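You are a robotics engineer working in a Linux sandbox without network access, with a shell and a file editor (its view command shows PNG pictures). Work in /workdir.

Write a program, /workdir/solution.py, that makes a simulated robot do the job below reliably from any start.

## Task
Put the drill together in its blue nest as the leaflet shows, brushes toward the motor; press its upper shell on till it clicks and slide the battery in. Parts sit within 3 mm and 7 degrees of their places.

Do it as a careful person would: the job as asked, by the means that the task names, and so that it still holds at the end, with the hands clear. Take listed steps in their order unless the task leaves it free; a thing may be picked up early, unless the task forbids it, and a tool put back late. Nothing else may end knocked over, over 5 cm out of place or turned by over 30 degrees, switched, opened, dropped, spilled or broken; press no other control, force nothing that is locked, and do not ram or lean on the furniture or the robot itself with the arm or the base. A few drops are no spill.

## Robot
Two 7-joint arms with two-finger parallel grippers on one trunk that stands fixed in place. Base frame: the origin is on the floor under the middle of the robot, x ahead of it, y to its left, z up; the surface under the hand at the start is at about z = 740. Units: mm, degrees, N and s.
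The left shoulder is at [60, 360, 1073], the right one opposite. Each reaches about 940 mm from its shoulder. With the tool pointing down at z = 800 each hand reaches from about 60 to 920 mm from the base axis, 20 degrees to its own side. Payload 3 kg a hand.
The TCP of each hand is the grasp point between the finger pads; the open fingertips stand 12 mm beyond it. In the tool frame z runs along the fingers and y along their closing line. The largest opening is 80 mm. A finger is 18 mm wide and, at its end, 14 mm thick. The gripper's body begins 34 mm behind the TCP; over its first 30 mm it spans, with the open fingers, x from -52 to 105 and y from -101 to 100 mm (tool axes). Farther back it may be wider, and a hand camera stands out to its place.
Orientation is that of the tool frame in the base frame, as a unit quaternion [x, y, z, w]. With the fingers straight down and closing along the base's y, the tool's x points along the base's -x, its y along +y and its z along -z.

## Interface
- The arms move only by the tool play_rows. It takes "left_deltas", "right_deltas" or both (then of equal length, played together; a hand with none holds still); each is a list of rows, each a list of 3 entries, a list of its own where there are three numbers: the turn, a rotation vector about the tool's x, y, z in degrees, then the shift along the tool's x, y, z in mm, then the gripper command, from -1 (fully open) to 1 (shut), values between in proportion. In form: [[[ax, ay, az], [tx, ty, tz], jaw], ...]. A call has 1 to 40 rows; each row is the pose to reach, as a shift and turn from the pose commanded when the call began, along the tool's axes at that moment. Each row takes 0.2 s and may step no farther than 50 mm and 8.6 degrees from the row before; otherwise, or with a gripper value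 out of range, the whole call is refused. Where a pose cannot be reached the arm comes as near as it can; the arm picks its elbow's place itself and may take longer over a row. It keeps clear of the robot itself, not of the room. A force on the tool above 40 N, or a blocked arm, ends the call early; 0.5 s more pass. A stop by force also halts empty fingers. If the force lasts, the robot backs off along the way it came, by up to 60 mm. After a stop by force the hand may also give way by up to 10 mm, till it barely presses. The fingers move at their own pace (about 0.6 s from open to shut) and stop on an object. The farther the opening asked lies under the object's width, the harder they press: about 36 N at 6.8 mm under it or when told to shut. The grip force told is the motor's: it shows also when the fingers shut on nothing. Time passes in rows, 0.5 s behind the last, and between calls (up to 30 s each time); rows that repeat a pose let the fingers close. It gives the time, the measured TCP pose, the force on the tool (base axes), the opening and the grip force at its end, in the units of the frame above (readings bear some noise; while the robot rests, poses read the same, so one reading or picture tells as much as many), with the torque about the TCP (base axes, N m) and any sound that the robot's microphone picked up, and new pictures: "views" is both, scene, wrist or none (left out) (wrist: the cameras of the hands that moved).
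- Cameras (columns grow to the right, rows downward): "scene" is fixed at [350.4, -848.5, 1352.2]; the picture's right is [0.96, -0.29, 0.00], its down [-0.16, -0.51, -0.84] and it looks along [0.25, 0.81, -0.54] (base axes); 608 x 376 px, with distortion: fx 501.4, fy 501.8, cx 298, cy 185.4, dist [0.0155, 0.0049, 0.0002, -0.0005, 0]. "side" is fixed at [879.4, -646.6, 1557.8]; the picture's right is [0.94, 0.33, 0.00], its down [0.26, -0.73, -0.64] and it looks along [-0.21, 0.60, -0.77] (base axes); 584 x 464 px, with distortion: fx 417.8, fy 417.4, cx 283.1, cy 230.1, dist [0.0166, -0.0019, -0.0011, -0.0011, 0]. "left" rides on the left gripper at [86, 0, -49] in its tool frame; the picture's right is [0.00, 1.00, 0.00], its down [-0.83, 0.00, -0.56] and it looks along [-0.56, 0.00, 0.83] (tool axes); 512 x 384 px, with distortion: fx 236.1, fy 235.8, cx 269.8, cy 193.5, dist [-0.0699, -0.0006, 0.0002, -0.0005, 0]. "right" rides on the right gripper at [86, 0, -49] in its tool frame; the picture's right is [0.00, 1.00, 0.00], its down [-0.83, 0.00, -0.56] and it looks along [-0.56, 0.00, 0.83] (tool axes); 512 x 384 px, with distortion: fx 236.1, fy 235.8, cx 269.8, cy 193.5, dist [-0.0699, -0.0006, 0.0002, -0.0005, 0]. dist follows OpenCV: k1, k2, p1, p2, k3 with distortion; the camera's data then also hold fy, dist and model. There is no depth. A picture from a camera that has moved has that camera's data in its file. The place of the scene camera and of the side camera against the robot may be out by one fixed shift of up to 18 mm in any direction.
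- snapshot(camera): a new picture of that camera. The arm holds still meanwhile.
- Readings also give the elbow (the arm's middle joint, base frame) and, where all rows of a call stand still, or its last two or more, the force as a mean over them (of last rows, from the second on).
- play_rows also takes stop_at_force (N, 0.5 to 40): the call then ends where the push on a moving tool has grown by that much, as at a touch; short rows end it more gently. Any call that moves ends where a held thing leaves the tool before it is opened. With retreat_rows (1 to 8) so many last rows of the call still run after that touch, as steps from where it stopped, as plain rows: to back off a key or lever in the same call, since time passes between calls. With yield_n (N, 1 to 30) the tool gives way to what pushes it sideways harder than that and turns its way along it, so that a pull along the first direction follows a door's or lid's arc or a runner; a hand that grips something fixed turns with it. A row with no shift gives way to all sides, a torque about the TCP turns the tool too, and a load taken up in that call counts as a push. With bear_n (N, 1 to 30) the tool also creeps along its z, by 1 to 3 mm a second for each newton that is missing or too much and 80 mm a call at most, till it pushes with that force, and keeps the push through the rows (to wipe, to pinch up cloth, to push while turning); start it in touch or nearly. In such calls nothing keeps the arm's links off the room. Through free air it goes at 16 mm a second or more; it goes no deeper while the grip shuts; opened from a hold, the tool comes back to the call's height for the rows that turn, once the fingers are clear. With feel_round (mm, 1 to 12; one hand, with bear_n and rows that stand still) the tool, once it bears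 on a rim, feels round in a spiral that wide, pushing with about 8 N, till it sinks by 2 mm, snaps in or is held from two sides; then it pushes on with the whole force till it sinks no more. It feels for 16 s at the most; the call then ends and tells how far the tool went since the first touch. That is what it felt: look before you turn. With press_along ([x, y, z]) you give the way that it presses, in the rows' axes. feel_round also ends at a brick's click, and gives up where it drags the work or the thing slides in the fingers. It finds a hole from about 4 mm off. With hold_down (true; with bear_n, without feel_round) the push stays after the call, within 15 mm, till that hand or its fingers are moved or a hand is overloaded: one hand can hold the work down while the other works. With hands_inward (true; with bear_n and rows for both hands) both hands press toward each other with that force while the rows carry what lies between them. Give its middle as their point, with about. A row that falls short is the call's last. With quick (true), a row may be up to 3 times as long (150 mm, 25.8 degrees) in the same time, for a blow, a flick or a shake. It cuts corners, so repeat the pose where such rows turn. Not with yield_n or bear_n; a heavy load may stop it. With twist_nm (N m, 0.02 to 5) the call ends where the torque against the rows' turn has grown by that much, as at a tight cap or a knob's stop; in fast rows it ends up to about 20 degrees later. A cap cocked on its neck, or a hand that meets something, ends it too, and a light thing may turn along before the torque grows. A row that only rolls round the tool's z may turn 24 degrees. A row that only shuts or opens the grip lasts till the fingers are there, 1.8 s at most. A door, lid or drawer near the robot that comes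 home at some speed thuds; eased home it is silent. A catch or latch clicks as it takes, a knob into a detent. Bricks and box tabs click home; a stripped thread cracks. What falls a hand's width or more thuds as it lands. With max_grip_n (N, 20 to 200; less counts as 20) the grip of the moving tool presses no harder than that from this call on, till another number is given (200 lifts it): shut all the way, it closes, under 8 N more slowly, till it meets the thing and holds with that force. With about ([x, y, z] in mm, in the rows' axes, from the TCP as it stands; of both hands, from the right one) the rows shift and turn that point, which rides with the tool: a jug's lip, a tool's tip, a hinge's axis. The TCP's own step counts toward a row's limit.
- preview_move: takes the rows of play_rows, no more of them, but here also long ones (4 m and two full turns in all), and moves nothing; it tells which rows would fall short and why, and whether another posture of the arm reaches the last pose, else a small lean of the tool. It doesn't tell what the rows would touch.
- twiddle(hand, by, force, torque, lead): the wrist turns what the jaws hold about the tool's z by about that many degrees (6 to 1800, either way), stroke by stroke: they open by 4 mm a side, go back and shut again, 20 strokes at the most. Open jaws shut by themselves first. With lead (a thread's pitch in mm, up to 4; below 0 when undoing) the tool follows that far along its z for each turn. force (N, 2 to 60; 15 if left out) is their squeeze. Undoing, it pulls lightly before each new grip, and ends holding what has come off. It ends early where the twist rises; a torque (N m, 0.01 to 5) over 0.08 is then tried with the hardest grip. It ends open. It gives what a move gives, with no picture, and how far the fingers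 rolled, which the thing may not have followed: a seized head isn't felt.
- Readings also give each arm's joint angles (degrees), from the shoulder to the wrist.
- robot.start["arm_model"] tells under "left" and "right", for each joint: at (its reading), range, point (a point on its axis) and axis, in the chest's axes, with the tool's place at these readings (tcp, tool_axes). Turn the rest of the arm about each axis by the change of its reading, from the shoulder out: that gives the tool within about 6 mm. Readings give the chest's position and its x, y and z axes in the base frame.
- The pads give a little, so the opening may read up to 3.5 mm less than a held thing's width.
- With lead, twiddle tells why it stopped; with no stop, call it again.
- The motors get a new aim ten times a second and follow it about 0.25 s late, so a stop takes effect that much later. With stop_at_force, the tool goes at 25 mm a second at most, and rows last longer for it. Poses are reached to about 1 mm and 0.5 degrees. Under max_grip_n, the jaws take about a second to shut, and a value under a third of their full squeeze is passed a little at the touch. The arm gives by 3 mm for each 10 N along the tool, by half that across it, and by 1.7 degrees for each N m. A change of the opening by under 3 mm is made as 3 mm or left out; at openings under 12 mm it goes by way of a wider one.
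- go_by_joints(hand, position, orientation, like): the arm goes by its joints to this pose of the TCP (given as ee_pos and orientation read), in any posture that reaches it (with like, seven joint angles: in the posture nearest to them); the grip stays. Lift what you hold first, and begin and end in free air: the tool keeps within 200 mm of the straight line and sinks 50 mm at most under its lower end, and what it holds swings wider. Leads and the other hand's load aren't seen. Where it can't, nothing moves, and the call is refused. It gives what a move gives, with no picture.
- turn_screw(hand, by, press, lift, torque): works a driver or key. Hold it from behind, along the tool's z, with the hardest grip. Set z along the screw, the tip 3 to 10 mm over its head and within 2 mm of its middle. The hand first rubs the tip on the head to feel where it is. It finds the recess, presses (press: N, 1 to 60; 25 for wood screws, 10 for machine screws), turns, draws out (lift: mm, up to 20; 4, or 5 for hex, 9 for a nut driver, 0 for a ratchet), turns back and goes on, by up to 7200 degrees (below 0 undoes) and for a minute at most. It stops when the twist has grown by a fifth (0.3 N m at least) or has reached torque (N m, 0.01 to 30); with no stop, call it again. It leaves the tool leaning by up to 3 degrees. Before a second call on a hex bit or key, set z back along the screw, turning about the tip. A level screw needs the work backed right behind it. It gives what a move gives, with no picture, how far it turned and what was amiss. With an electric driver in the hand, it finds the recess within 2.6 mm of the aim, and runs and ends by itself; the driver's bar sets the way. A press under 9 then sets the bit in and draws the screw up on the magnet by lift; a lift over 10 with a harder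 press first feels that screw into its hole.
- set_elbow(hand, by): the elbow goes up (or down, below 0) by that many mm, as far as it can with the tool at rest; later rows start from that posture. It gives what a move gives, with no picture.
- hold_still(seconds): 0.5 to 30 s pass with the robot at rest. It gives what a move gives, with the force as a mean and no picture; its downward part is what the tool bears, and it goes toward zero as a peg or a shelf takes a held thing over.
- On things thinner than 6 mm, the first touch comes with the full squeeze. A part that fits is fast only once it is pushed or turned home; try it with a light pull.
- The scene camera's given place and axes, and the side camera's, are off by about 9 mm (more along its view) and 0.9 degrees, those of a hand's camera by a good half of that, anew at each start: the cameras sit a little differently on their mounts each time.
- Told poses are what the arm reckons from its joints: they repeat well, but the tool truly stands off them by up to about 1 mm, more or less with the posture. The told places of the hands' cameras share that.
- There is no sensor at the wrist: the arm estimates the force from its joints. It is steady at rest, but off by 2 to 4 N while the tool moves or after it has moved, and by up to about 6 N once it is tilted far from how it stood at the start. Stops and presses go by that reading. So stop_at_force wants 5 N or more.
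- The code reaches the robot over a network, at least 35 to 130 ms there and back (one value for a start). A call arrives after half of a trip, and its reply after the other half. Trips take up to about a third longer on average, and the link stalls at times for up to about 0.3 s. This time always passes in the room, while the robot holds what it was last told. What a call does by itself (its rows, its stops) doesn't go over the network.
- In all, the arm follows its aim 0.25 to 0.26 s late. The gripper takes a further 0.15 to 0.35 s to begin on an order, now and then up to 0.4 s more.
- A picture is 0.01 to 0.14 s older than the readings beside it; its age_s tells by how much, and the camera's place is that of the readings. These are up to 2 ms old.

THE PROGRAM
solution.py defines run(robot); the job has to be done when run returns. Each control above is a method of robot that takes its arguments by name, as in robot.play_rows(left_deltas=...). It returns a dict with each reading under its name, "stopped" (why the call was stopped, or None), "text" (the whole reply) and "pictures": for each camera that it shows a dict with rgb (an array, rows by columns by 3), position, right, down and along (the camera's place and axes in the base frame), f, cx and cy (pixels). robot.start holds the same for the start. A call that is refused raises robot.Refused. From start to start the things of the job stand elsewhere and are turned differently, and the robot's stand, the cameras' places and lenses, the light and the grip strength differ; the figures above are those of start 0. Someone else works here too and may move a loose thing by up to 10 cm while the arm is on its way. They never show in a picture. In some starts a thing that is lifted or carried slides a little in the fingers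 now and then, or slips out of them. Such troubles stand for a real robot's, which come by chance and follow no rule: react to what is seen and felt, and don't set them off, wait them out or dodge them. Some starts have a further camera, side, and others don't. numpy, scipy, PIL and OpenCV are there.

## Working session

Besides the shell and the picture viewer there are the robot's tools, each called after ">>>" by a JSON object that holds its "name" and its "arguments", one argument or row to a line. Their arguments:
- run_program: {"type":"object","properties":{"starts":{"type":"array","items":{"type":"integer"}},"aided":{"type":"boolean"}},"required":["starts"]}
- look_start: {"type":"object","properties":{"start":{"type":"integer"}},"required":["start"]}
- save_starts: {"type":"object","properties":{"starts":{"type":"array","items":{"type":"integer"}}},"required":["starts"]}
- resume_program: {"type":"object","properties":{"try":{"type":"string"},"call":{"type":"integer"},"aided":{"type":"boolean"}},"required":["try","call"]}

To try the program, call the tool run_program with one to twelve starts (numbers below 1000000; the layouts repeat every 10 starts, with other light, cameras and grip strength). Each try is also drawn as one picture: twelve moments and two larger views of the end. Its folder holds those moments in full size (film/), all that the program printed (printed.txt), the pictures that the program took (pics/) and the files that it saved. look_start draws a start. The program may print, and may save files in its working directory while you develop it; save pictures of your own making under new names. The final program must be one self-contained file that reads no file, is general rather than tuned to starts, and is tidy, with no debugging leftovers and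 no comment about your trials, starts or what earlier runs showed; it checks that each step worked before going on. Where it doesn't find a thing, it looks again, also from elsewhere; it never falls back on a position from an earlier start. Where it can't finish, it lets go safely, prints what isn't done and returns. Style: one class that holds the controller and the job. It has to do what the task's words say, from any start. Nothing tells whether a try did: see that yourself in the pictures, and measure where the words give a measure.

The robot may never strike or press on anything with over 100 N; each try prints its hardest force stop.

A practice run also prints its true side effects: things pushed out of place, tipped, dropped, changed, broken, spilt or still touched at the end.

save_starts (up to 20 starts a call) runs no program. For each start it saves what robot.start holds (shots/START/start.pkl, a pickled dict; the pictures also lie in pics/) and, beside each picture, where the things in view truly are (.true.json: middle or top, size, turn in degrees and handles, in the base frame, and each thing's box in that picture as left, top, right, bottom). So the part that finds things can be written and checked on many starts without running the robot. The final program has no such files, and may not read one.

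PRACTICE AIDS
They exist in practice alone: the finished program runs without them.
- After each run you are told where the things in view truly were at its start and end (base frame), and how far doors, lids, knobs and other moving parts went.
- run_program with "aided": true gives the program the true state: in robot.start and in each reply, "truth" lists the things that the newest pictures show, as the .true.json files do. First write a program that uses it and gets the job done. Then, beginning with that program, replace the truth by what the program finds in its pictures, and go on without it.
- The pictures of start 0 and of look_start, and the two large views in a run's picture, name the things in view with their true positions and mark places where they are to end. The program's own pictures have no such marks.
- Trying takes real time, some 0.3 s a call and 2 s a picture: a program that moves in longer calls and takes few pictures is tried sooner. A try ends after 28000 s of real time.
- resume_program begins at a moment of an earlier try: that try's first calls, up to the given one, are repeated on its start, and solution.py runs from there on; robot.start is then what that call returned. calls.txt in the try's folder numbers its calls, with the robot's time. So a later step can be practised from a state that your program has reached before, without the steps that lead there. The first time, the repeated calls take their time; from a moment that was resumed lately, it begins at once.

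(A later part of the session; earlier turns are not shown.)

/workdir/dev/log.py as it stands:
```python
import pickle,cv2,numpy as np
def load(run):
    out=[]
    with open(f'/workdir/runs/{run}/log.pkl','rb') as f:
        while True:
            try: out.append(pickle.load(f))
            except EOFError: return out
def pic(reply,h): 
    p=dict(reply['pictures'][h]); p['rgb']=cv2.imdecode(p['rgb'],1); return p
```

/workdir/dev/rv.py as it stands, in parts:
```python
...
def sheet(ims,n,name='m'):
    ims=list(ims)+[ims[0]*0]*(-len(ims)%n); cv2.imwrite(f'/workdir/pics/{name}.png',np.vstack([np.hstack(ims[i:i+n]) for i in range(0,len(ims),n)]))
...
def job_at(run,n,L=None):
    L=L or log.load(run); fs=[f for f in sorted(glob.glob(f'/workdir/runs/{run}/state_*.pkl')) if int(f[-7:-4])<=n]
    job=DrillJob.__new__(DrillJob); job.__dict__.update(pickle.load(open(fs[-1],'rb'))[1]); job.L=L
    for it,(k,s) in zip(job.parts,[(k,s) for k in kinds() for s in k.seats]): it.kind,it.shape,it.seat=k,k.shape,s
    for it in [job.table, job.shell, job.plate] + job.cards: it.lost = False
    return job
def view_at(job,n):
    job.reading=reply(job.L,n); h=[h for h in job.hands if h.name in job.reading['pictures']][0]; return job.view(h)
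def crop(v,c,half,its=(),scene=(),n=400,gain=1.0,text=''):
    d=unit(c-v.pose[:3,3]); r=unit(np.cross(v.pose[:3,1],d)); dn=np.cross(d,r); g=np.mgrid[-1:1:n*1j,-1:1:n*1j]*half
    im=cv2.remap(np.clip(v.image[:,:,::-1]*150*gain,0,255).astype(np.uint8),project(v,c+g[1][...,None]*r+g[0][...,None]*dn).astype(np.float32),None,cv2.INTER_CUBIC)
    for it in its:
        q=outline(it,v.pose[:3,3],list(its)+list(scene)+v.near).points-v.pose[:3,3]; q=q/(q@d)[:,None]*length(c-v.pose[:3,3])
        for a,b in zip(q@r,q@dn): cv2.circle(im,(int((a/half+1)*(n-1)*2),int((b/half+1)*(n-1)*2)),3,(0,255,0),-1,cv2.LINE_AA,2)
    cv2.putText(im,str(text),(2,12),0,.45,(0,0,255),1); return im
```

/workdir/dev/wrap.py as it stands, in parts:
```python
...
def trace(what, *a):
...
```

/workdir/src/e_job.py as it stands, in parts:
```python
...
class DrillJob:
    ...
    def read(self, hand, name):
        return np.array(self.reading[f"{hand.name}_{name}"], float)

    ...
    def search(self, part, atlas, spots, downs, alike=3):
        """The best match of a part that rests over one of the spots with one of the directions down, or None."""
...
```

```bash
cd /workdir && cat > /tmp/g.py <<'E'
import pickle,sys
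run,name=sys.argv[1:3]
f=open(f'runs/{run}/log.pkl','rb'); last=None
while True:
    try: n,nm,a,r=pickle.load(f)
    except EOFError: break
    for t in r.get('truth') or []:
        if name in t['name']:
            k=(tuple(t['centre']),t['yaw'],t['tilt'])
            if k!=last: print(n,round(r['time']),k)
            last=k
E
python3 /tmp/g.py 029_start31 gear; sed -n 335,352p runs/029_start31/trace.txt | cut -c1-200; cat dev/rv.py | head -60
```

```text
0 0 ((812.0, 172.0, 760.0), 37.0, 0)
216 504 ((759.0, 180.0, 761.0), 9.0, 164)
227 558 ((758.0, 180.0, 775.0), 9.0, 164)
228 562 ((749.0, -76.0, 827.0), -90.0, 164)
229 564 ((749.0, -56.0, 826.0), -90.0, 163)
230 565 ((749.0, -56.0, 796.0), -90.0, 163)
231 567 ((749.0, -56.0, 793.0), -90.0, 163)
232 567 ((749.0, -57.0, 792.0), -90.0, 163)
233 573 ((750.0, -57.0, 770.0), -90.0, 163)
234 574 ((750.0, -58.0, 771.0), -90.0, 163)
235 576 ((750.0, -58.0, 770.0), -90.0, 163)
284 678 ((750.0, -58.0, 770.0), -90.0, 162)
354 829 ((750.0, -58.0, 770.0), -90.0, 161)
355 830 ((750.0, -58.0, 770.0), -90.0, 160)
374 886 ((750.0, -58.0, 770.0), -90.0, 159)
385 907 ((750.0, -58.0, 770.0), -90.0, 158)
#210   . r [749.9 -145.4 783.1] miss [0.9 0.2 -0.8 0.1 0.2 -0.0] F [-2.2 2.0 1.1] gap 48.8 0.1  
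#211   . r [749.7 -144.4 810.6] miss [-0.1 0.4 -0.3 -0.0 0.2 -0.0] F [-1.8 3.1 1.3] gap 48.8 0.1  
#212   . r [750.2 -104.8 836.9] miss [0.3 -0.3 -0.5 -0.0 0.2 -0.0] F [-1.2 3.2 1.5] gap 48.8 0.1  
#212   fit seated motor support 0.53 spread [0.04 0.04 0.03 0.10 0.08 0.09] delta [-0.74 0.63 0.08 -0.00 0.68 -0.44]
#213   . r [558.5 -199.6 1020.5] miss [1.5 0.4 -0.5 0.3 -0.2 0.2] F [-2.0 1.9 1.1] gap 48.8 0.0  
#214 note parked right [9.40 10.60 -7.80 74.10 1.50 95.50 1.90] None
#215 PLAN gear unit left cost 27 at [786 152 764 37 -0 0] w 37 50   cpu 103 t 499
#216   . l [833.8 189.5 832.0] miss [-1.0 0.5 0.0 0.0 -0.1 -0.2] F [0.6 -1.3 0.5] gap 50.0 0.0  
#216   recognise gear unit [-0.11] newest -0.11
Setback: the gear unit is not where it was.
#217   . l [833.7 189.6 832.0] miss [-1.0 0.7 0.0 0.0 -0.1 -0.2] F [0.6 -0.9 0.1] gap 50.0 0.1  
#218   . l [843.0 203.8 858.6] miss [-0.1 -1.0 0.2 0.2 -0.0 -0.1] F [0.4 -0.4 -0.4] gap 80.0 0.1  
#219   . l [813.1 174.1 859.1] miss [1.3 0.3 -0.3 0.0 -0.2 -0.3] F [-0.4 -0.4 -0.1] gap 80.0 0.1  
#220   . l [813.1 204.4 859.2] miss [-1.6 0.1 -0.4 0.1 0.2 -0.0] F [1.4 -0.6 -0.1] gap 80.0 0.1  
#220 found gear unit ('[759 181 761]', 9, 0.43)
#220 found gear unit ('[759 181 762]', 9, 0.45)
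#220 EXAMINED gear unit [759 181 761] up [0.00 -0.00 1.00] yaw 9 score 0.43 truth [([759.0, 180.0, 761.0], 9.0, 164)] cpu 125
#221 PLAN gear unit left cost 30 at [725 175 764 9 -0 -0] w 37 50   cpu 125 t 523
# views of a logged run, with the state's calibration
import sys,pickle,glob,time; sys.path.insert(0,'/workdir/dev')
for f in sorted(glob.glob('/workdir/src/[a-e]_*.py')): exec(open(f).read())
exec(open('/workdir/dev/wrap.py').read())
import log
np.set_printoptions(suppress=True,linewidth=170,precision=2)
def sheet(ims,n,name='m'):
    ims=list(ims)+[ims[0]*0]*(-len(ims)%n); cv2.imwrite(f'/workdir/pics/{name}.png',np.vstack([np.hstack(ims[i:i+n]) for i in range(0,len(ims),n)]))
def reply(L,n):
    r=dict([e for e in L if e[0]==n][0][3]); r['pictures']={h:log.pic(r,h) for h in r['pictures']}; return r
def job_at(run,n,L=None):
    L=L or log.load(run); fs=[f for f in sorted(glob.glob(f'/workdir/runs/{run}/state_*.pkl')) if int(f[-7:-4])<=n]
    job=DrillJob.__new__(DrillJob); job.__dict__.update(pickle.load(open(fs[-1],'rb'))[1]); job.L=L
    for it,(k,s) in zip(job.parts,[(k,s) for k in kinds() for s in k.seats]): it.kind,it.shape,it.seat=k,k.shape,s
    for it in [job.table, job.shell, job.plate] + job.cards: it.lost = False
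    return job
def view_at(job,n):
    job.reading=reply(job.L,n); h=[h for h in job.hands if h.name in job.reading['pictures']][0]; return job.view(h)
def crop(v,c,half,its=(),scene=(),n=400,gain=1.0,text=''):
    d=unit(c-v.pose[:3,3]); r=unit(np.cross(v.pose[:3,1],d)); dn=np.cross(d,r); g=np.mgrid[-1:1:n*1j,-1:1:n*1j]*half
    im=cv2.remap(np.clip(v.image[:,:,::-1]*150*gain,0,255).astype(np.uint8),project(v,c+g[1][...,None]*r+g[0][...,None]*dn).astype(np.float32),None,cv2.INTER_CUBIC)
    for it in its:
        q=outline(it,v.pose[:3,3],list(its)+list(scene)+v.near).points-v.pose[:3,3]; q=q/(q@d)[:,None]*length(c-v.pose[:3,3])
        for a,b in zip(q@r,q@dn): cv2.circle(im,(int((a/half+1)*(n-1)*2),int((b/half+1)*(n-1)*2)),3,(0,255,0),-1,cv2.LINE_AA,2)
    cv2.putText(im,str(text),(2,12),0,.45,(0,0,255),1); return im
```

```bash
cd /workdir && export OMP_NUM_THREADS=1 && cat > /tmp/v.py <<'E'
exec(open('/workdir/dev/rv.py').read())
run='029_start31'; L=log.load(run); job=job_at(run,216,L)
ims=[]
for n in (216,218,219,220):
    v=view_at(job,n); ims.append(crop(v,np.array([759,180,761.]),75,n=420,text=n))
run='029_start33'; L=log.load(run)
import re
txt=open(f'runs/{run}/trace.txt').read()
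n0=int(re.search(r'#(\d+) PLAN gear',txt).group(1)); job=job_at(run,n0,L)
for e in L:
    if n0<e[0]<n0+6 and e[3].get('pictures') and len(ims)<6:
        v=view_at(job,e[0]); ims.append(crop(v,np.array([793,241,760.]),75,n=420,text='upright %d'%e[0]))
sheet(ims,3)
E
python3 /tmp/v.py
```

```text
(no output)
```

View /workdir/pics/m.png

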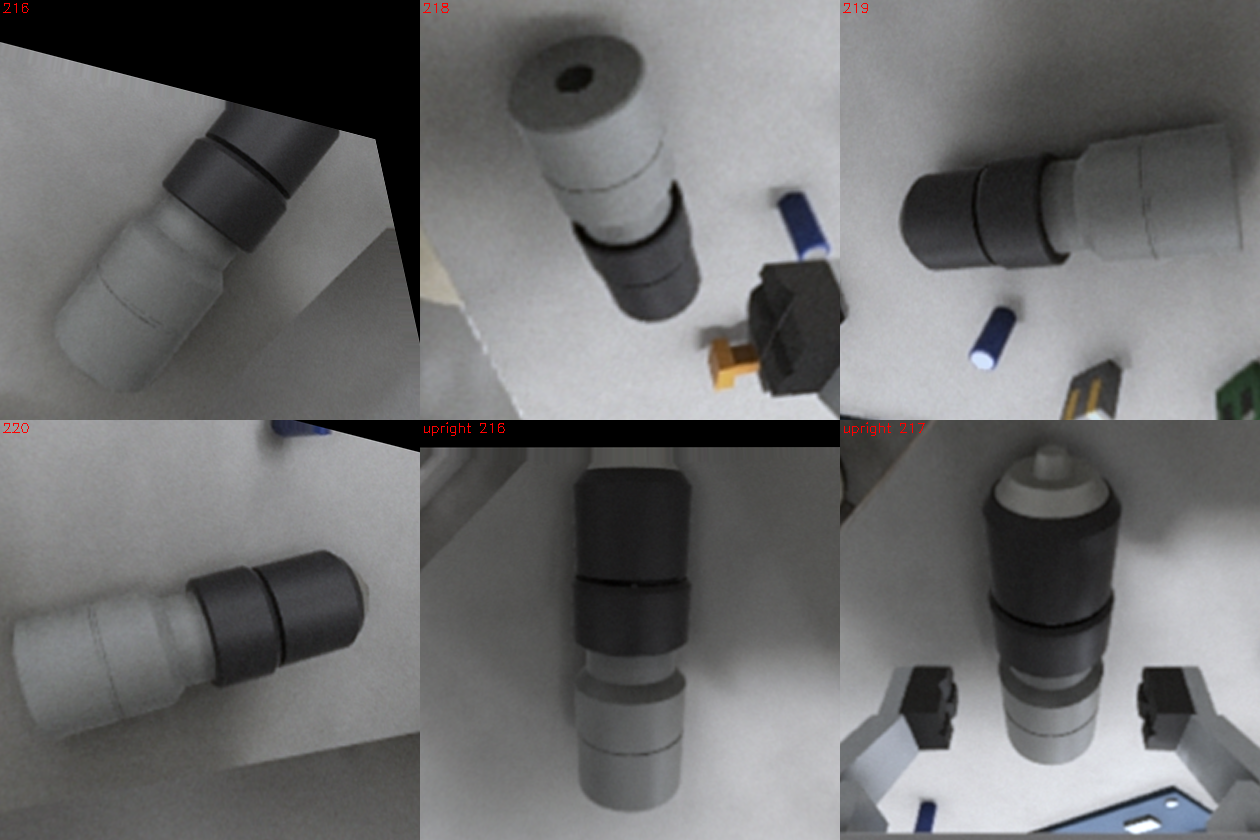

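```bash
cd /workdir && cat > dev/stats.py <<'E'
import glob,re,sys,collections,numpy as np
np.set_printoptions(suppress=True,precision=1,linewidth=200)
S=collections.defaultdict(list)
for f in sorted(glob.glob('/workdir/runs/0*/trace.txt')):
    if int(f.split('/')[-2][:3])<int(sys.argv[1]): continue
    J=[l for l in open(f) if l.startswith('JUDGE')]
    if not J or 'battery' not in J[-1]: continue
    for it in J[-1][6:].split(' | '):
        m=re.match(r'(.{1,7}?) \[(.*)\] y(\S+) t(\S+)',it.strip()); S[m[1]].append([*map(float,m[2].split()),float(m[3]),float(m[4])])
for k,v in S.items():
    v=np.array(v); print('%-8s n%3d'%(k,len(v)),'mean',v.mean(0)[:3],'sd',v.std(0)[:3],'max|d| %.1f'%np.linalg.norm(v[:,:3],axis=1).max(),'yaw',abs(v[:,3]).max(),'tilt',np.sort(v[:,4])[-3:])
print(np.array(S['gear un'])[:,0]); print(np.array(S['battery'])[:,:2].T); print(np.array(S['reversi'])[:,4]); print(np.array(S['belt cl'])[:,4])
E
python3 dev/stats.py 15; for r in 029_start32 029_start33 029_start30; do grep -A32 "PLAN gear" runs/$r/trace.txt | grep -E "fit|note|PLAN" | cut -c1-190; done
```

```text
gear un  n 14 mean [-0.3 -0.3  0. ] sd [1.1 0.4 0. ] max|d| 2.3 yaw 1.0 tilt [  0.  15. 158.]
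speed s  n 14 mean [ 0.2 -0.3  0.1] sd [0.6 0.5 0. ] max|d| 1.2 yaw 1.0 tilt [0. 0. 0.]
work li  n 14 mean [0.  0.4 0.1] sd [0.6 0.5 0. ] max|d| 1.4 yaw 1.0 tilt [0. 0. 0.]
reversi  n 14 mean [-0.5 -0.  -0.9] sd [0.5 0.5 0. ] max|d| 1.7 yaw 1.0 tilt [6. 7. 7.]
belt cl  n 14 mean [0.5 0.1 0.1] sd [0.4 0.6 0. ] max|d| 1.2 yaw 1.0 tilt [5. 5. 6.]
trigger  n 14 mean [-0.3 -0.3  0. ] sd [0.7 0.5 0. ] max|d| 1.9 yaw 1.0 tilt [  0.   0. 180.]
battery  n 14 mean [ 0.   0.8 -0.1] sd [0.6 0.7 0. ] max|d| 2.0 yaw 1.0 tilt [0. 0. 0.]
upper s  n 14 mean [-0.1  0.   0. ] sd [0.3 0.  0. ] max|d| 1.0 yaw 1.0 tilt [0. 0. 0.]
motor    n 13 mean [0.3 0.  0. ] sd [0.6 0.6 0. ] max|d| 1.4 yaw 1.0 tilt [  0.   0. 108.]
brush h  n 25 mean [ 0.1 -0.1 -0.1] sd [0.5 0.6 0. ] max|d| 1.4 yaw 1.0 tilt [0. 0. 0.]
dust fi  n 13 mean [0.5 0.1 0. ] sd [0.4 0.5 0. ] max|d| 1.3 yaw 1.0 tilt [0. 0. 0.]
capacit  n 13 mean [ 0.1 -0.1 -0.5] sd [0.6 0.4 0. ] max|d| 1.1 yaw 7.0 tilt [0. 0. 0.]
control  n 12 mean [ 0. -0.  0.] sd [0.3 0.6 0. ] max|d| 1.7 yaw 1.0 tilt [0. 0. 0.]
termina  n 13 mean [ 0.   0.  -0.4] sd [0.6 0.6 0. ] max|d| 1.3 yaw 1.0 tilt [0. 0. 0.]
[ 2.   0.4 -0.1 -0.9  0.1  0.2 -0.7  0.1  0.4 -1.6 -0.8  0.8 -2.3 -1.8]
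[[-0.4 -0.1 -0.3  0.3 -1.   0.3 -0.5 -0.6  1.3  0.4  0.3  0.8 -0.5  0.2]
 [ 0.1  1.9  1.1  0.   1.5  1.   0.4  1.   0.4 -0.6  1.   0.2  0.7  2. ]]
[7. 6. 6. 7. 6. 6. 3. 6. 6. 4. 6. 2. 6. 4.]
[5. 6. 3. 4. 5. 2. 4. 4. 4. 1. 2. 1. 5. 5.]
#243 PLAN gear unit right cost 1 at [573 186 763 -30 0 0] w 40 53   cpu 95 t 533
#246   fit before grip support 0.53 spread [0.04 0.04 0.05 0.10 0.06 0.04] delta [-0.12 -0.20 -0.77 -0.06 0.16 -0.01]
#249   fit in hand support 0.58 spread [0.00 0.11 0.05 0.28 0.05 0.05] delta [0.16 0.13 -0.03 -0.00 -0.40 -0.01]
#249   fit shell support 0.65 spread [0.11 0.21 0.30 0.15 0.15 0.18] delta [-0.06 -0.19 0.16 0.00 0.00 -0.01]
#251   fit in hand support 0.74 spread [0.00 0.10 0.05 0.27 0.06 0.04] delta [0.16 0.02 -0.06 0.18 -0.40 -0.06]
#251   fit shell support 0.76 spread [0.07 0.03 0.09 0.10 0.12 0.04] delta [-0.04 0.18 -0.20 0.00 0.00 0.04]
#255 note over [-0.35 0.05 24.85 -0.00 -0.16 0.03]
#256 note down gear unit [-0.73 0.55 1.11 0.24 0.08 0.03]
#260   fit seated gear unit support 0.53 spread [0.06 0.04 0.05 0.10 0.08 0.04] delta [-0.23 0.59 1.33 -0.00 0.38 -0.07]
#261 PLAN terminal block right cost 0 at [706 -197 770 170 0 0] w 9 22   cpu 99 t 570
#215 PLAN gear unit left cost 8 at [800 247 763 -132 -0 -0] w 40 53   cpu 85 t 470
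#218   fit before grip support 0.56 spread [0.06 0.05 0.06 0.10 0.06 0.04] delta [0.44 1.53 -0.59 -0.35 0.12 -0.28]
#222   fit in hand support 0.39 spread [0.00 0.11 0.11 0.29 0.16 0.08] delta [-0.15 -0.08 -0.50 0.01 0.38 -0.08]
#222   fit shell support 0.48 spread [0.20 0.10 0.22 0.10 0.11 0.07] delta [-0.85 0.37 -0.65 0.00 0.00 0.31]
#224   fit in hand support 0.38 spread [0.00 0.11 0.11 0.29 0.15 0.08] delta [-0.02 -0.04 -0.68 0.01 0.04 0.11]
#224   fit shell support 0.48 spread [0.17 0.09 0.19 0.08 0.10 0.07] delta [-0.33 0.12 0.27 0.00 0.00 0.08]
#227 note over [0.33 0.10 23.64 -0.16 0.00 -0.06]
#228 note down gear unit [0.19 0.04 0.47 -0.00 -0.16 -0.22]
#232   fit seated gear unit support 0.44 spread [0.08 0.05 0.06 0.10 0.10 0.06] delta [-0.53 0.03 1.18 -0.01 0.00 0.19]
#233 PLAN terminal block left cost 11 at [804 56 773 -139 24 -0] w 26 39  to [440 -40 773 -139 24 0] cpu 89 t 506
#222 PLAN gear unit left cost 13 at [831 248 764 -173 -0 0] w 40 53   cpu 92 t 469
#225   fit before grip support 0.49 spread [0.05 0.05 0.04 0.10 0.06 0.05] delta [-0.16 -0.32 -0.49 -0.00 0.36 0.02]
#228   fit in hand support 0.36 spread [0.00 0.12 0.11 0.29 0.16 0.10] delta [-0.03 0.15 -0.32 0.02 0.07 -0.71]
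#228   fit shell support 0.46 spread [0.15 0.08 0.18 0.09 0.10 0.05] delta [-0.59 -0.17 0.03 0.00 0.00 -0.13]
#230   fit in hand support 0.41 spread [0.00 0.12 0.10 0.29 0.16 0.10] delta [0.09 -0.42 -0.47 -0.05 -0.22 0.49]
#230   fit shell support 0.44 spread [0.14 0.07 0.16 0.08 0.09 0.05] delta [0.04 0.16 -0.42 0.00 0.00 0.11]
#231 note over [0.23 0.02 26.41 -0.00 -0.16 0.10]
#232 note down gear unit [-0.16 -0.06 1.07 0.08 0.08 0.02]
#236   fit seated gear unit support 0.42 spread [0.07 0.05 0.05 0.10 0.09 0.06] delta [-0.16 0.28 1.50 0.00 0.14 0.31]
#238 note parked left [6.10 10.30 -3.60 74.30 0.40 95.30 2.60] None
#239 PLAN terminal block right cost 0 at [629 -236 771 25 -0 -0] w 9 22   cpu 96 t 509
```

```bash
cd /workdir && python3 /tmp/g.py 029_start32 gear; python3 /tmp/g.py 029_start32 lower;  python3 /tmp/g.py 029_start33 gear; python3 /tmp/g.py 029_start33 lower; sed -n '/PLAN gear/,/PLAN term/p' runs/029_start32/trace.txt | cut -c1-170
```

```text
0 0 ((565.0, 190.0, 760.0), 149.0, 0)
247 546 ((565.0, 191.0, 760.0), 150.0, 0)
248 547 ((565.0, 191.0, 775.0), 150.0, 0)
249 552 ((697.0, 55.0, 829.0), -89.0, 1)
250 554 ((697.0, -4.0, 830.0), -89.0, 1)
251 555 ((698.0, -4.0, 798.0), -89.0, 1)
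252 557 ((698.0, -4.0, 794.0), -89.0, 1)
253 558 ((698.0, -5.0, 794.0), -89.0, 1)
254 558 ((697.0, -5.0, 794.0), -89.0, 1)
255 559 ((698.0, -5.0, 794.0), -89.0, 1)
256 564 ((698.0, -5.0, 770.0), -89.0, 0)
257 565 ((698.0, -4.0, 770.0), -89.0, 0)
0 0 ((637.0, -84.0, 758.0), -90.0, 0)
61 155 ((637.0, -83.0, 758.0), -90.0, 0)
124 293 ((637.0, -83.0, 758.0), -89.0, 0)
0 0 ((793.0, 241.0, 760.0), -132.0, 0)
220 483 ((793.0, 241.0, 761.0), -132.0, 0)
221 484 ((793.0, 241.0, 775.0), -132.0, 0)
222 490 ((698.0, -66.0, 830.0), -90.0, 0)
223 491 ((697.0, -5.0, 829.0), -89.0, 0)
224 493 ((698.0, -5.0, 797.0), -89.0, 0)
225 494 ((698.0, -5.0, 794.0), -89.0, 0)
226 495 ((698.0, -6.0, 793.0), -89.0, 0)
227 496 ((699.0, -6.0, 793.0), -89.0, 0)
228 500 ((699.0, -6.0, 770.0), -89.0, 1)
229 501 ((698.0, -5.0, 770.0), -89.0, 1)
230 503 ((698.0, -5.0, 770.0), -89.0, 0)
344 732 ((699.0, -5.0, 770.0), -89.0, 0)
0 0 ((637.0, -84.0, 758.0), -90.0, 0)
62 162 ((638.0, -84.0, 758.0), -90.0, 0)
106 238 ((637.0, -84.0, 758.0), -90.0, 0)
125 278 ((638.0, -84.0, 758.0), -90.0, 0)
161 348 ((637.0, -84.0, 758.0), -90.0, 0)
208 458 ((637.0, -83.0, 758.0), -89.0, 0)
228 500 ((637.0, -83.0, 758.0), -90.0, 0)
366 788 ((638.0, -83.0, 758.0), -90.0, 0)
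368 791 ((637.0, -83.0, 758.0), -90.0, 0)
#243 PLAN gear unit right cost 1 at [573 186 763 -30 0 0] w 40 53   cpu 95 t 533
#244   . r [624.4 156.4 831.4] miss [0.9 0.4 0.6 0.1 -0.1 -0.3] F [0.2 -0.6 -0.1] gap 52.8 0.2  
#244   recognise gear unit [0.38] newest 0.38
#245   . r [573.1 186.8 803.2] miss [0.9 0.3 0.3 0.1 -0.1 -0.3] F [-0.8 -0.2 -1.5] gap 52.8 0.1  
#245   recognise gear unit [0.39] newest 0.4
#246   . r [573.5 186.4 763.1] miss [0.3 0.2 0.3 0.1 -0.1 0.0] F [-0.5 -1.0 -1.4] gap 52.8 0.1 {'stop_at_force': 7} 
#246   recognise gear unit [0.35] newest 0.25
#246   fit before grip support 0.53 spread [0.04 0.04 0.05 0.10 0.06 0.04] delta [-0.12 -0.20 -0.77 -0.06 0.16 -0.01]
#247   . r [573.5 186.5 763.2] miss [0.3 0.3 0.2 0.1 -0.1 0.0] F [0.2 -0.6 -1.4] gap 40.8 33.0  
#248   . r [573.5 186.9 777.6] miss [0.5 0.7 0.8 0.2 -0.3 0.0] F [-0.2 -1.0 -4.7] gap 40.8 32.8  
#249   . r [697.4 64.1 831.3] miss [-0.9 -0.1 0.7 -0.0 0.3 -0.1] F [-1.7 -1.0 -3.9] gap 40.8 33.0  
#249   fit in hand support 0.58 spread [0.00 0.11 0.05 0.28 0.05 0.05] delta [0.16 0.13 -0.03 -0.00 -0.40 -0.01]
#249   fit shell support 0.65 spread [0.11 0.21 0.30 0.15 0.15 0.18] delta [-0.06 -0.19 0.16 0.00 0.00 -0.01]
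#250   . r [697.9 4.9 832.3] miss [-1.7 0.2 -0.3 -0.0 0.2 -0.1] F [-0.4 -0.1 -4.9] gap 40.8 32.7  
#251   . r [698.1 4.9 800.9] miss [-1.7 -0.0 -0.5 -0.0 0.3 -0.1] F [-0.8 0.4 -3.6] gap 40.8 32.6  
#251   fit in hand support 0.74 spread [0.00 0.10 0.05 0.27 0.06 0.04] delta [0.16 0.02 -0.06 0.18 -0.40 -0.06]
#251   fit shell support 0.76 spread [0.07 0.03 0.09 0.10 0.12 0.04] delta [-0.04 0.18 -0.20 0.00 0.00 0.04]
#252   . r [698.7 4.3 797.0] miss [-1.0 -0.5 0.2 -0.0 0.3 -0.0] F [0.1 -0.1 -3.8] gap 40.8 33.0  
#253   . r [698.6 3.1 796.6] miss [-0.4 -0.7 0.2 -0.0 0.3 -0.0] F [0.3 0.3 -3.9] gap 40.8 32.5  
#254   . r [697.5 3.7 796.6] miss [-0.8 0.2 -0.2 -0.0 0.3 -0.0] F [0.4 -0.3 -3.8] gap 40.8 32.8  
#255   . r [698.3 3.7 796.3] miss [-1.0 -0.1 -0.3 -0.0 0.2 -0.0] F [-0.7 0.5 -4.2] gap 40.8 33.2  
#255 note over [-0.35 0.05 24.85 -0.00 -0.16 0.03]
#256   . r [698.7 4.0 772.6] miss [-1.3 -0.5 -3.0 0.2 -0.1 -0.0] F [-2.1 1.0 3.1] gap 40.8 32.7 {'stop_at_force': 9} 
#256 note down gear unit [-0.73 0.55 1.11 0.24 0.08 0.03]
#257   . r [698.9 4.5 772.8] miss [-0.5 -0.2 -0.2 -0.0 0.2 0.1] F [-2.7 -1.4 -1.9] gap 40.8 33.4  
#258   . r [699.0 5.0 772.7] miss [-1.0 -0.3 -0.1 -0.0 0.2 0.1] F [-1.3 0.2 -0.9] gap 52.8 0.1  
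#259   . r [698.9 5.0 800.9] miss [-1.0 -0.2 -0.3 -0.0 0.2 0.1] F [0.7 -0.6 -1.2] gap 52.8 0.0  
#260   . r [697.1 64.7 836.0] miss [-0.7 0.7 -0.2 -0.0 0.2 0.1] F [-0.3 -1.6 -1.5] gap 52.8 0.0  
#260   fit seated gear unit support 0.53 spread [0.06 0.04 0.05 0.10 0.08 0.04] delta [-0.23 0.59 1.33 -0.00 0.38 -0.07]
#261 PLAN terminal block right cost 0 at [706 -197 770 170 0 0] w 9 22   cpu 99 t 570
```

>>> {"name": "run_program", "arguments": {
  "starts": [34,35,36,37,38,39],
  "aided": true
}}

```text
start 34: the program ran to its end; ended at 1152 s after 456 calls; force stops 0; side effects: none; picture: runs/030_start34/film.png
truly, at the start (base frame, mm): gear unit with chuck middle [778.0, 174.0, 760.0], turned -89.0 degrees; drill motor middle [765.0, 14.0, 758.0], turned 86.0 degrees; brass brush holder middle [555.0, 17.0, 752.0], turned 4.0 degrees; brass brush holder middle [440.0, 90.0, 752.0], turned 134.0 degrees; dust filter middle [626.0, 126.0, 753.0], turned 6.0 degrees; red speed slide middle [790.0, -82.0, 751.0], turned 178.0 degrees; white work light middle [576.0, 63.0, 751.0], turned -180.0 degrees; yellow reversing lever middle [624.0, 56.0, 751.0], turned -1.0 degrees; belt clip middle [685.0, 196.0, 751.0], turned 74.0 degrees; trigger switch middle [572.0, 193.0, 756.0], turned 85.0 degrees; blue capacitor middle [733.0, 115.0, 755.0], turned 112.0 degrees; green control board middle [852.0, -379.0, 756.0], turned 35.0 degrees; grey terminal block middle [487.0, -370.0, 755.0], turned -63.0 degrees; drill battery middle [469.0, -120.0, 764.0], turned 79.0 degrees; upper drill shell middle [661.0, -374.0, 752.0], turned -109.0 degrees; lower drill shell middle [637.0, -134.0, 758.0], turned -90.0 degrees
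truly, at the end (base frame, mm): gear unit with chuck middle [700.0, -57.0, 770.0], turned -90.0 degrees; drill motor middle [700.0, -155.0, 770.0], turned -90.0 degrees; brass brush holder middle [714.0, -175.0, 770.0], turned 90.0 degrees; brass brush holder middle [686.0, -175.0, 770.0], turned -90.0 degrees; dust filter middle [700.0, -196.0, 770.0], turned -90.0 degrees; red speed slide middle [728.0, -92.0, 770.0], turned -90.0 degrees; white work light middle [673.0, -82.0, 770.0], turned 90.0 degrees; yellow reversing lever middle [658.0, -117.0, 769.0], turned 10.0 degrees; belt clip middle [581.0, -185.0, 770.0], turned -170.0 degrees; trigger switch middle [640.0, -136.0, 770.0], turned -80.0 degrees; blue capacitor middle [620.0, -152.0, 769.0], turned -48.0 degrees; green control board middle [604.0, -154.0, 770.0], turned -80.0 degrees; grey terminal block middle [592.0, -157.0, 769.0], turned 100.0 degrees; drill battery middle [549.0, -164.0, 770.0], turned -79.0 degrees; upper drill shell middle [638.0, -134.0, 782.0], turned -90.0 degrees
Setback: the brush holder slipped out of the fingers.
Setback: there is no way to take the brush holder.
Setback: the reversing lever slipped out of the fingers.
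Setback: the capacitor slipped out of the fingers.
The drill is together.
cpu 294 real 972 robot 1152 calls 456

start 35: the program ran to its end; ended at 1138 s after 473 calls; force stops 0; side effects: none; picture: runs/030_start35/film.png
truly, at the start (base frame, mm): gear unit with chuck middle [720.0, 275.0, 760.0], turned -168.0 degrees; drill motor middle [760.0, 34.0, 758.0], turned -89.0 degrees; brass brush holder middle [707.0, 179.0, 752.0], turned -102.0 degrees; brass brush holder middle [701.0, 98.0, 752.0], turned -178.0 degrees; dust filter middle [571.0, 213.0, 753.0], turned -161.0 degrees; red speed slide middle [544.0, -202.0, 751.0], turned 93.0 degrees; white work light middle [898.0, 253.0, 751.0], turned 55.0 degrees; yellow reversing lever middle [399.0, 13.0, 751.0], turned 134.0 degrees; belt clip middle [655.0, 147.0, 751.0], turned 70.0 degrees; trigger switch middle [577.0, 84.0, 756.0], turned 96.0 degrees; blue capacitor middle [801.0, -69.0, 755.0], turned 169.0 degrees; green control board middle [784.0, 144.0, 756.0], turned -60.0 degrees; grey terminal block middle [757.0, -164.0, 755.0], turned -157.0 degrees; drill battery middle [390.0, -173.0, 764.0], turned 147.0 degrees; upper drill shell middle [633.0, -373.0, 752.0], turned 0.0 degrees; lower drill shell middle [637.0, -84.0, 758.0], turned -90.0 degrees
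truly, at the end (base frame, mm): gear unit with chuck middle [699.0, -5.0, 770.0], turned -89.0 degrees; drill motor middle [700.0, -104.0, 770.0], turned -90.0 degrees; brass brush holder middle [685.0, -124.0, 770.0], turned -90.0 degrees; brass brush holder middle [714.0, -124.0, 770.0], turned 90.0 degrees; dust filter middle [700.0, -146.0, 770.0], turned 90.0 degrees; red speed slide middle [727.0, -42.0, 770.0], turned -90.0 degrees; white work light middle [672.0, -32.0, 770.0], turned 90.0 degrees; yellow reversing lever middle [658.0, -66.0, 769.0], turned 10.0 degrees; belt clip middle [581.0, -134.0, 770.0], turned -170.0 degrees; trigger switch middle [640.0, -85.0, 770.0], turned -80.0 degrees; blue capacitor middle [620.0, -102.0, 769.0], turned -159.0 degrees; green control board middle [604.0, -104.0, 770.0], turned 100.0 degrees; grey terminal block middle [591.0, -106.0, 769.0], turned -80.0 degrees; drill battery middle [549.0, -114.0, 770.0], turned -80.0 degrees; upper drill shell middle [638.0, -83.0, 782.0], turned -90.0 degrees
Setback: the work light stands otherwise than it seemed.
Setback: the belt clip slipped out of the fingers.
The drill is together.
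cpu 276 real 961 robot 1138 calls 473

start 36: the program ran to its end; ended at 1174 s after 465 calls; force stops 0; side effects: none; picture: runs/030_start36/film.png
truly, at the start (base frame, mm): gear unit with chuck middle [768.0, 187.0, 760.0], turned -89.0 degrees; drill motor middle [594.0, 199.0, 758.0], turned 60.0 degrees; brass brush holder middle [752.0, -161.0, 752.0], turned 18.0 degrees; brass brush holder middle [922.0, 159.0, 752.0], turned -159.0 degrees; dust filter middle [667.0, 192.0, 753.0], turned -162.0 degrees; red speed slide middle [458.0, -82.0, 751.0], turned 169.0 degrees; white work light middle [419.0, -42.0, 751.0], turned 56.0 degrees; yellow reversing lever middle [770.0, -88.0, 751.0], turned -140.0 degrees; belt clip middle [535.0, 176.0, 751.0], turned 96.0 degrees; trigger switch middle [413.0, 136.0, 756.0], turned -144.0 degrees; blue capacitor middle [554.0, -221.0, 755.0], turned -149.0 degrees; green control board middle [655.0, 75.0, 756.0], turned 82.0 degrees; grey terminal block middle [641.0, -223.0, 755.0], turned -105.0 degrees; drill battery middle [418.0, -159.0, 764.0], turned 117.0 degrees; upper drill shell middle [595.0, -366.0, 752.0], turned 70.0 degrees; lower drill shell middle [637.0, -84.0, 758.0], turned -90.0 degrees
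truly, at the end (base frame, mm): gear unit with chuck middle [699.0, -9.0, 770.0], turned -90.0 degrees; drill motor middle [699.0, -106.0, 770.0], turned -90.0 degrees; brass brush holder middle [714.0, -125.0, 770.0], turned 90.0 degrees; brass brush holder middle [685.0, -125.0, 770.0], turned -90.0 degrees; dust filter middle [700.0, -146.0, 770.0], turned 90.0 degrees; red speed slide middle [727.0, -44.0, 770.0], turned -90.0 degrees; white work light middle [673.0, -33.0, 770.0], turned 90.0 degrees; yellow reversing lever middle [658.0, -67.0, 769.0], turned 10.0 degrees; belt clip middle [580.0, -135.0, 770.0], turned -170.0 degrees; trigger switch middle [640.0, -86.0, 770.0], turned -80.0 degrees; blue capacitor middle [620.0, -102.0, 769.0], turned 138.0 degrees; green control board middle [604.0, -105.0, 770.0], turned -80.0 degrees; grey terminal block middle [592.0, -107.0, 769.0], turned -80.0 degrees; drill battery middle [550.0, -114.0, 770.0], turned -80.0 degrees; upper drill shell middle [638.0, -84.0, 782.0], turned -90.0 degrees
Setback: the belt clip is not where it was.
The drill is together.
cpu 316 real 998 robot 1174 calls 465

start 37: the program ran to its end; ended at 934 s after 425 calls; force stops 0; side effects: none; picture: runs/030_start37/film.png
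truly, at the start (base frame, mm): gear unit with chuck middle [765.0, 269.0, 760.0], turned -80.0 degrees; drill motor middle [799.0, 61.0, 758.0], turned -114.0 degrees; brass brush holder middle [571.0, 312.0, 752.0], turned 81.0 degrees; brass brush holder middle [416.0, 52.0, 752.0], turned 46.0 degrees; dust filter middle [482.0, 196.0, 753.0], turned 17.0 degrees; red speed slide middle [481.0, 87.0, 751.0], turned 60.0 degrees; white work light middle [434.0, 139.0, 751.0], turned 141.0 degrees; yellow reversing lever middle [527.0, 249.0, 751.0], turned 1.0 degrees; belt clip middle [696.0, 353.0, 751.0], turned -119.0 degrees; trigger switch middle [689.0, 254.0, 756.0], turned 165.0 degrees; blue capacitor middle [830.0, 252.0, 755.0], turned 41.0 degrees; green control board middle [434.0, -118.0, 756.0], turned 140.0 degrees; grey terminal block middle [721.0, -125.0, 755.0], turned -3.0 degrees; drill battery middle [555.0, -244.0, 764.0], turned 169.0 degrees; upper drill shell middle [712.0, -265.0, 752.0], turned 21.0 degrees; lower drill shell middle [637.0, 16.0, 758.0], turned -90.0 degrees
truly, at the end (base frame, mm): gear unit with chuck middle [698.0, 95.0, 770.0], turned -89.0 degrees; drill motor middle [700.0, -3.0, 770.0], turned -90.0 degrees; brass brush holder middle [714.0, -23.0, 770.0], turned 90.0 degrees; brass brush holder middle [685.0, -24.0, 770.0], turned -89.0 degrees; dust filter middle [700.0, -44.0, 770.0], turned -90.0 degrees; red speed slide middle [726.0, 60.0, 770.0], turned -90.0 degrees; white work light middle [671.0, 69.0, 770.0], turned 90.0 degrees; yellow reversing lever middle [658.0, 34.0, 769.0], turned 11.0 degrees; belt clip middle [580.0, -34.0, 770.0], turned -169.0 degrees; trigger switch middle [640.0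, 15.0, 770.0], turned -79.0 degrees; blue capacitor middle [619.0, -2.0, 769.0], turned -121.0 degrees; green control board middle [604.0, -4.0, 770.0], turned -79.0 degrees; grey terminal block middle [592.0, -6.0, 769.0], turned 100.0 degrees; drill battery middle [549.0, -14.0, 770.0], turned -79.0 degrees; upper drill shell middle [637.0, 17.0, 782.0], turned -89.0 degrees
Setback: the motor is not where it was.
The drill is together.
cpu 195 real 790 robot 934 calls 425

start 38: the program ran to its end; ended at 868 s after 394 calls; force stops 0; side effects: none; picture: runs/030_start38/film.png
truly, at the start (base frame, mm): gear unit with chuck middle [817.0, 233.0, 760.0], turned -37.0 degrees; drill motor middle [759.0, 78.0, 758.0], turned 7.0 degrees; brass brush holder middle [766.0, -216.0, 752.0], turned -62.0 degrees; brass brush holder middle [606.0, 201.0, 752.0], turned -16.0 degrees; dust filter middle [659.0, 120.0, 753.0], turned 164.0 degrees; red speed slide middle [483.0, 87.0, 751.0], turned -174.0 degrees; white work light middle [788.0, 135.0, 751.0], turned -143.0 degrees; yellow reversing lever middle [417.0, 256.0, 751.0], turned 3.0 degrees; belt clip middle [470.0, 206.0, 751.0], turned -32.0 degrees; trigger switch middle [391.0, 82.0, 756.0], turned 33.0 degrees; blue capacitor middle [787.0, -23.0, 755.0], turned 55.0 degrees; green control board middle [699.0, -178.0, 756.0], turned 170.0 degrees; grey terminal block middle [718.0, -362.0, 755.0], turned 44.0 degrees; drill battery middle [437.0, -207.0, 764.0], turned 26.0 degrees; upper drill shell middle [588.0, -319.0, 752.0], turned 11.0 degrees; lower drill shell middle [637.0, -84.0, 758.0], turned -90.0 degrees
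truly, at the end (base frame, mm): gear unit with chuck middle [700.0, -6.0, 770.0], turned -90.0 degrees; drill motor middle [700.0, -104.0, 770.0], turned -90.0 degrees; brass brush holder middle [714.0, -124.0, 770.0], turned 89.0 degrees; brass brush holder middle [685.0, -124.0, 770.0], turned -91.0 degrees; dust filter middle [700.0, -145.0, 770.0], turned -90.0 degrees; red speed slide middle [727.0, -43.0, 770.0], turned -89.0 degrees; white work light middle [672.0, -32.0, 770.0], turned 90.0 degrees; yellow reversing lever middle [658.0, -66.0, 769.0], turned 10.0 degrees; belt clip middle [581.0, -134.0, 770.0], turned -170.0 degrees; trigger switch middle [640.0, -85.0, 770.0], turned -80.0 degrees; blue capacitor middle [619.0, -101.0, 769.0], turned -110.0 degrees; green control board middle [604.0, -104.0, 770.0], turned 100.0 degrees; grey terminal block middle [592.0, -106.0, 769.0], turned 100.0 degrees; drill battery middle [550.0, -113.0, 770.0], turned -80.0 degrees; upper drill shell middle [638.0, -83.0, 782.0], turned -90.0 degrees
Setback: the trigger switch slipped out of the fingers.
The drill is together.
cpu 179 real 759 robot 868 calls 394

start 39: the program ran to its end; ended at 1642 s after 626 calls; force stops 0; side effects: none; picture: runs/030_start39/film.png
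truly, at the start (base frame, mm): gear unit with chuck middle [774.0, 172.0, 760.0], turned 85.0 degrees; drill motor middle [792.0, -4.0, 758.0], turned -92.0 degrees; brass brush holder middle [504.0, 129.0, 752.0], turned 70.0 degrees; brass brush holder middle [662.0, 237.0, 752.0], turned 33.0 degrees; dust filter middle [475.0, 175.0, 753.0], turned -52.0 degrees; red speed slide middle [759.0, 58.0, 751.0], turned -72.0 degrees; white work light middle [575.0, 171.0, 751.0], turned 147.0 degrees; yellow reversing lever middle [478.0, 254.0, 751.0], turned 107.0 degrees; belt clip middle [677.0, 143.0, 751.0], turned -143.0 degrees; trigger switch middle [419.0, 38.0, 756.0], turned -50.0 degrees; blue capacitor middle [660.0, -249.0, 755.0], turned -67.0 degrees; green control board middle [720.0, -247.0, 756.0], turned 160.0 degrees; grey terminal block middle [751.0, -23.0, 755.0], turned -80.0 degrees; drill battery middle [502.0, -312.0, 764.0], turned -35.0 degrees; upper drill shell middle [694.0, -393.0, 752.0], turned 104.0 degrees; lower drill shell middle [637.0, -84.0, 758.0], turned -90.0 degrees
truly, at the end (base frame, mm): gear unit with chuck middle [699.0, -7.0, 770.0], turned -90.0 degrees; drill motor middle [699.0, -104.0, 770.0], turned -90.0 degrees; brass brush holder middle [685.0, -124.0, 770.0], turned -90.0 degrees; brass brush holder middle [714.0, -124.0, 770.0], turned 90.0 degrees; dust filter middle [700.0, -146.0, 770.0], turned -90.0 degrees; red speed slide middle [727.0, -42.0, 770.0], turned -90.0 degrees; white work light middle [672.0, -32.0, 770.0], turned 90.0 degrees; belt clip middle [581.0, -135.0, 770.0], turned -170.0 degrees; trigger switch middle [640.0, -85.0, 770.0], turned -80.0 degrees; blue capacitor middle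 [619.0, -102.0, 769.0], turned -66.0 degrees; green control board middle [604.0, -105.0, 770.0], turned 100.0 degrees; grey terminal block middle [591.0, -106.0, 769.0], turned -80.0 degrees; drill battery middle [549.0, -114.0, 770.0], turned -78.0 degrees; upper drill shell middle [637.0, -83.0, 782.0], turned -90.0 degrees
Setback: the brush holder stands otherwise than it seemed.
Setback: the brush holder stands otherwise than it seemed.
Setback: the fingers did not close on the brush holder.
Setback: the reversing lever is not where it was.
Setback: the reversing lever is not where it was.
Setback: the control board slipped out of the fingers.
Setback: the capacitor slipped out of the fingers.
The drill is together.
cpu 402 real 1224 robot 1642 calls 626
```

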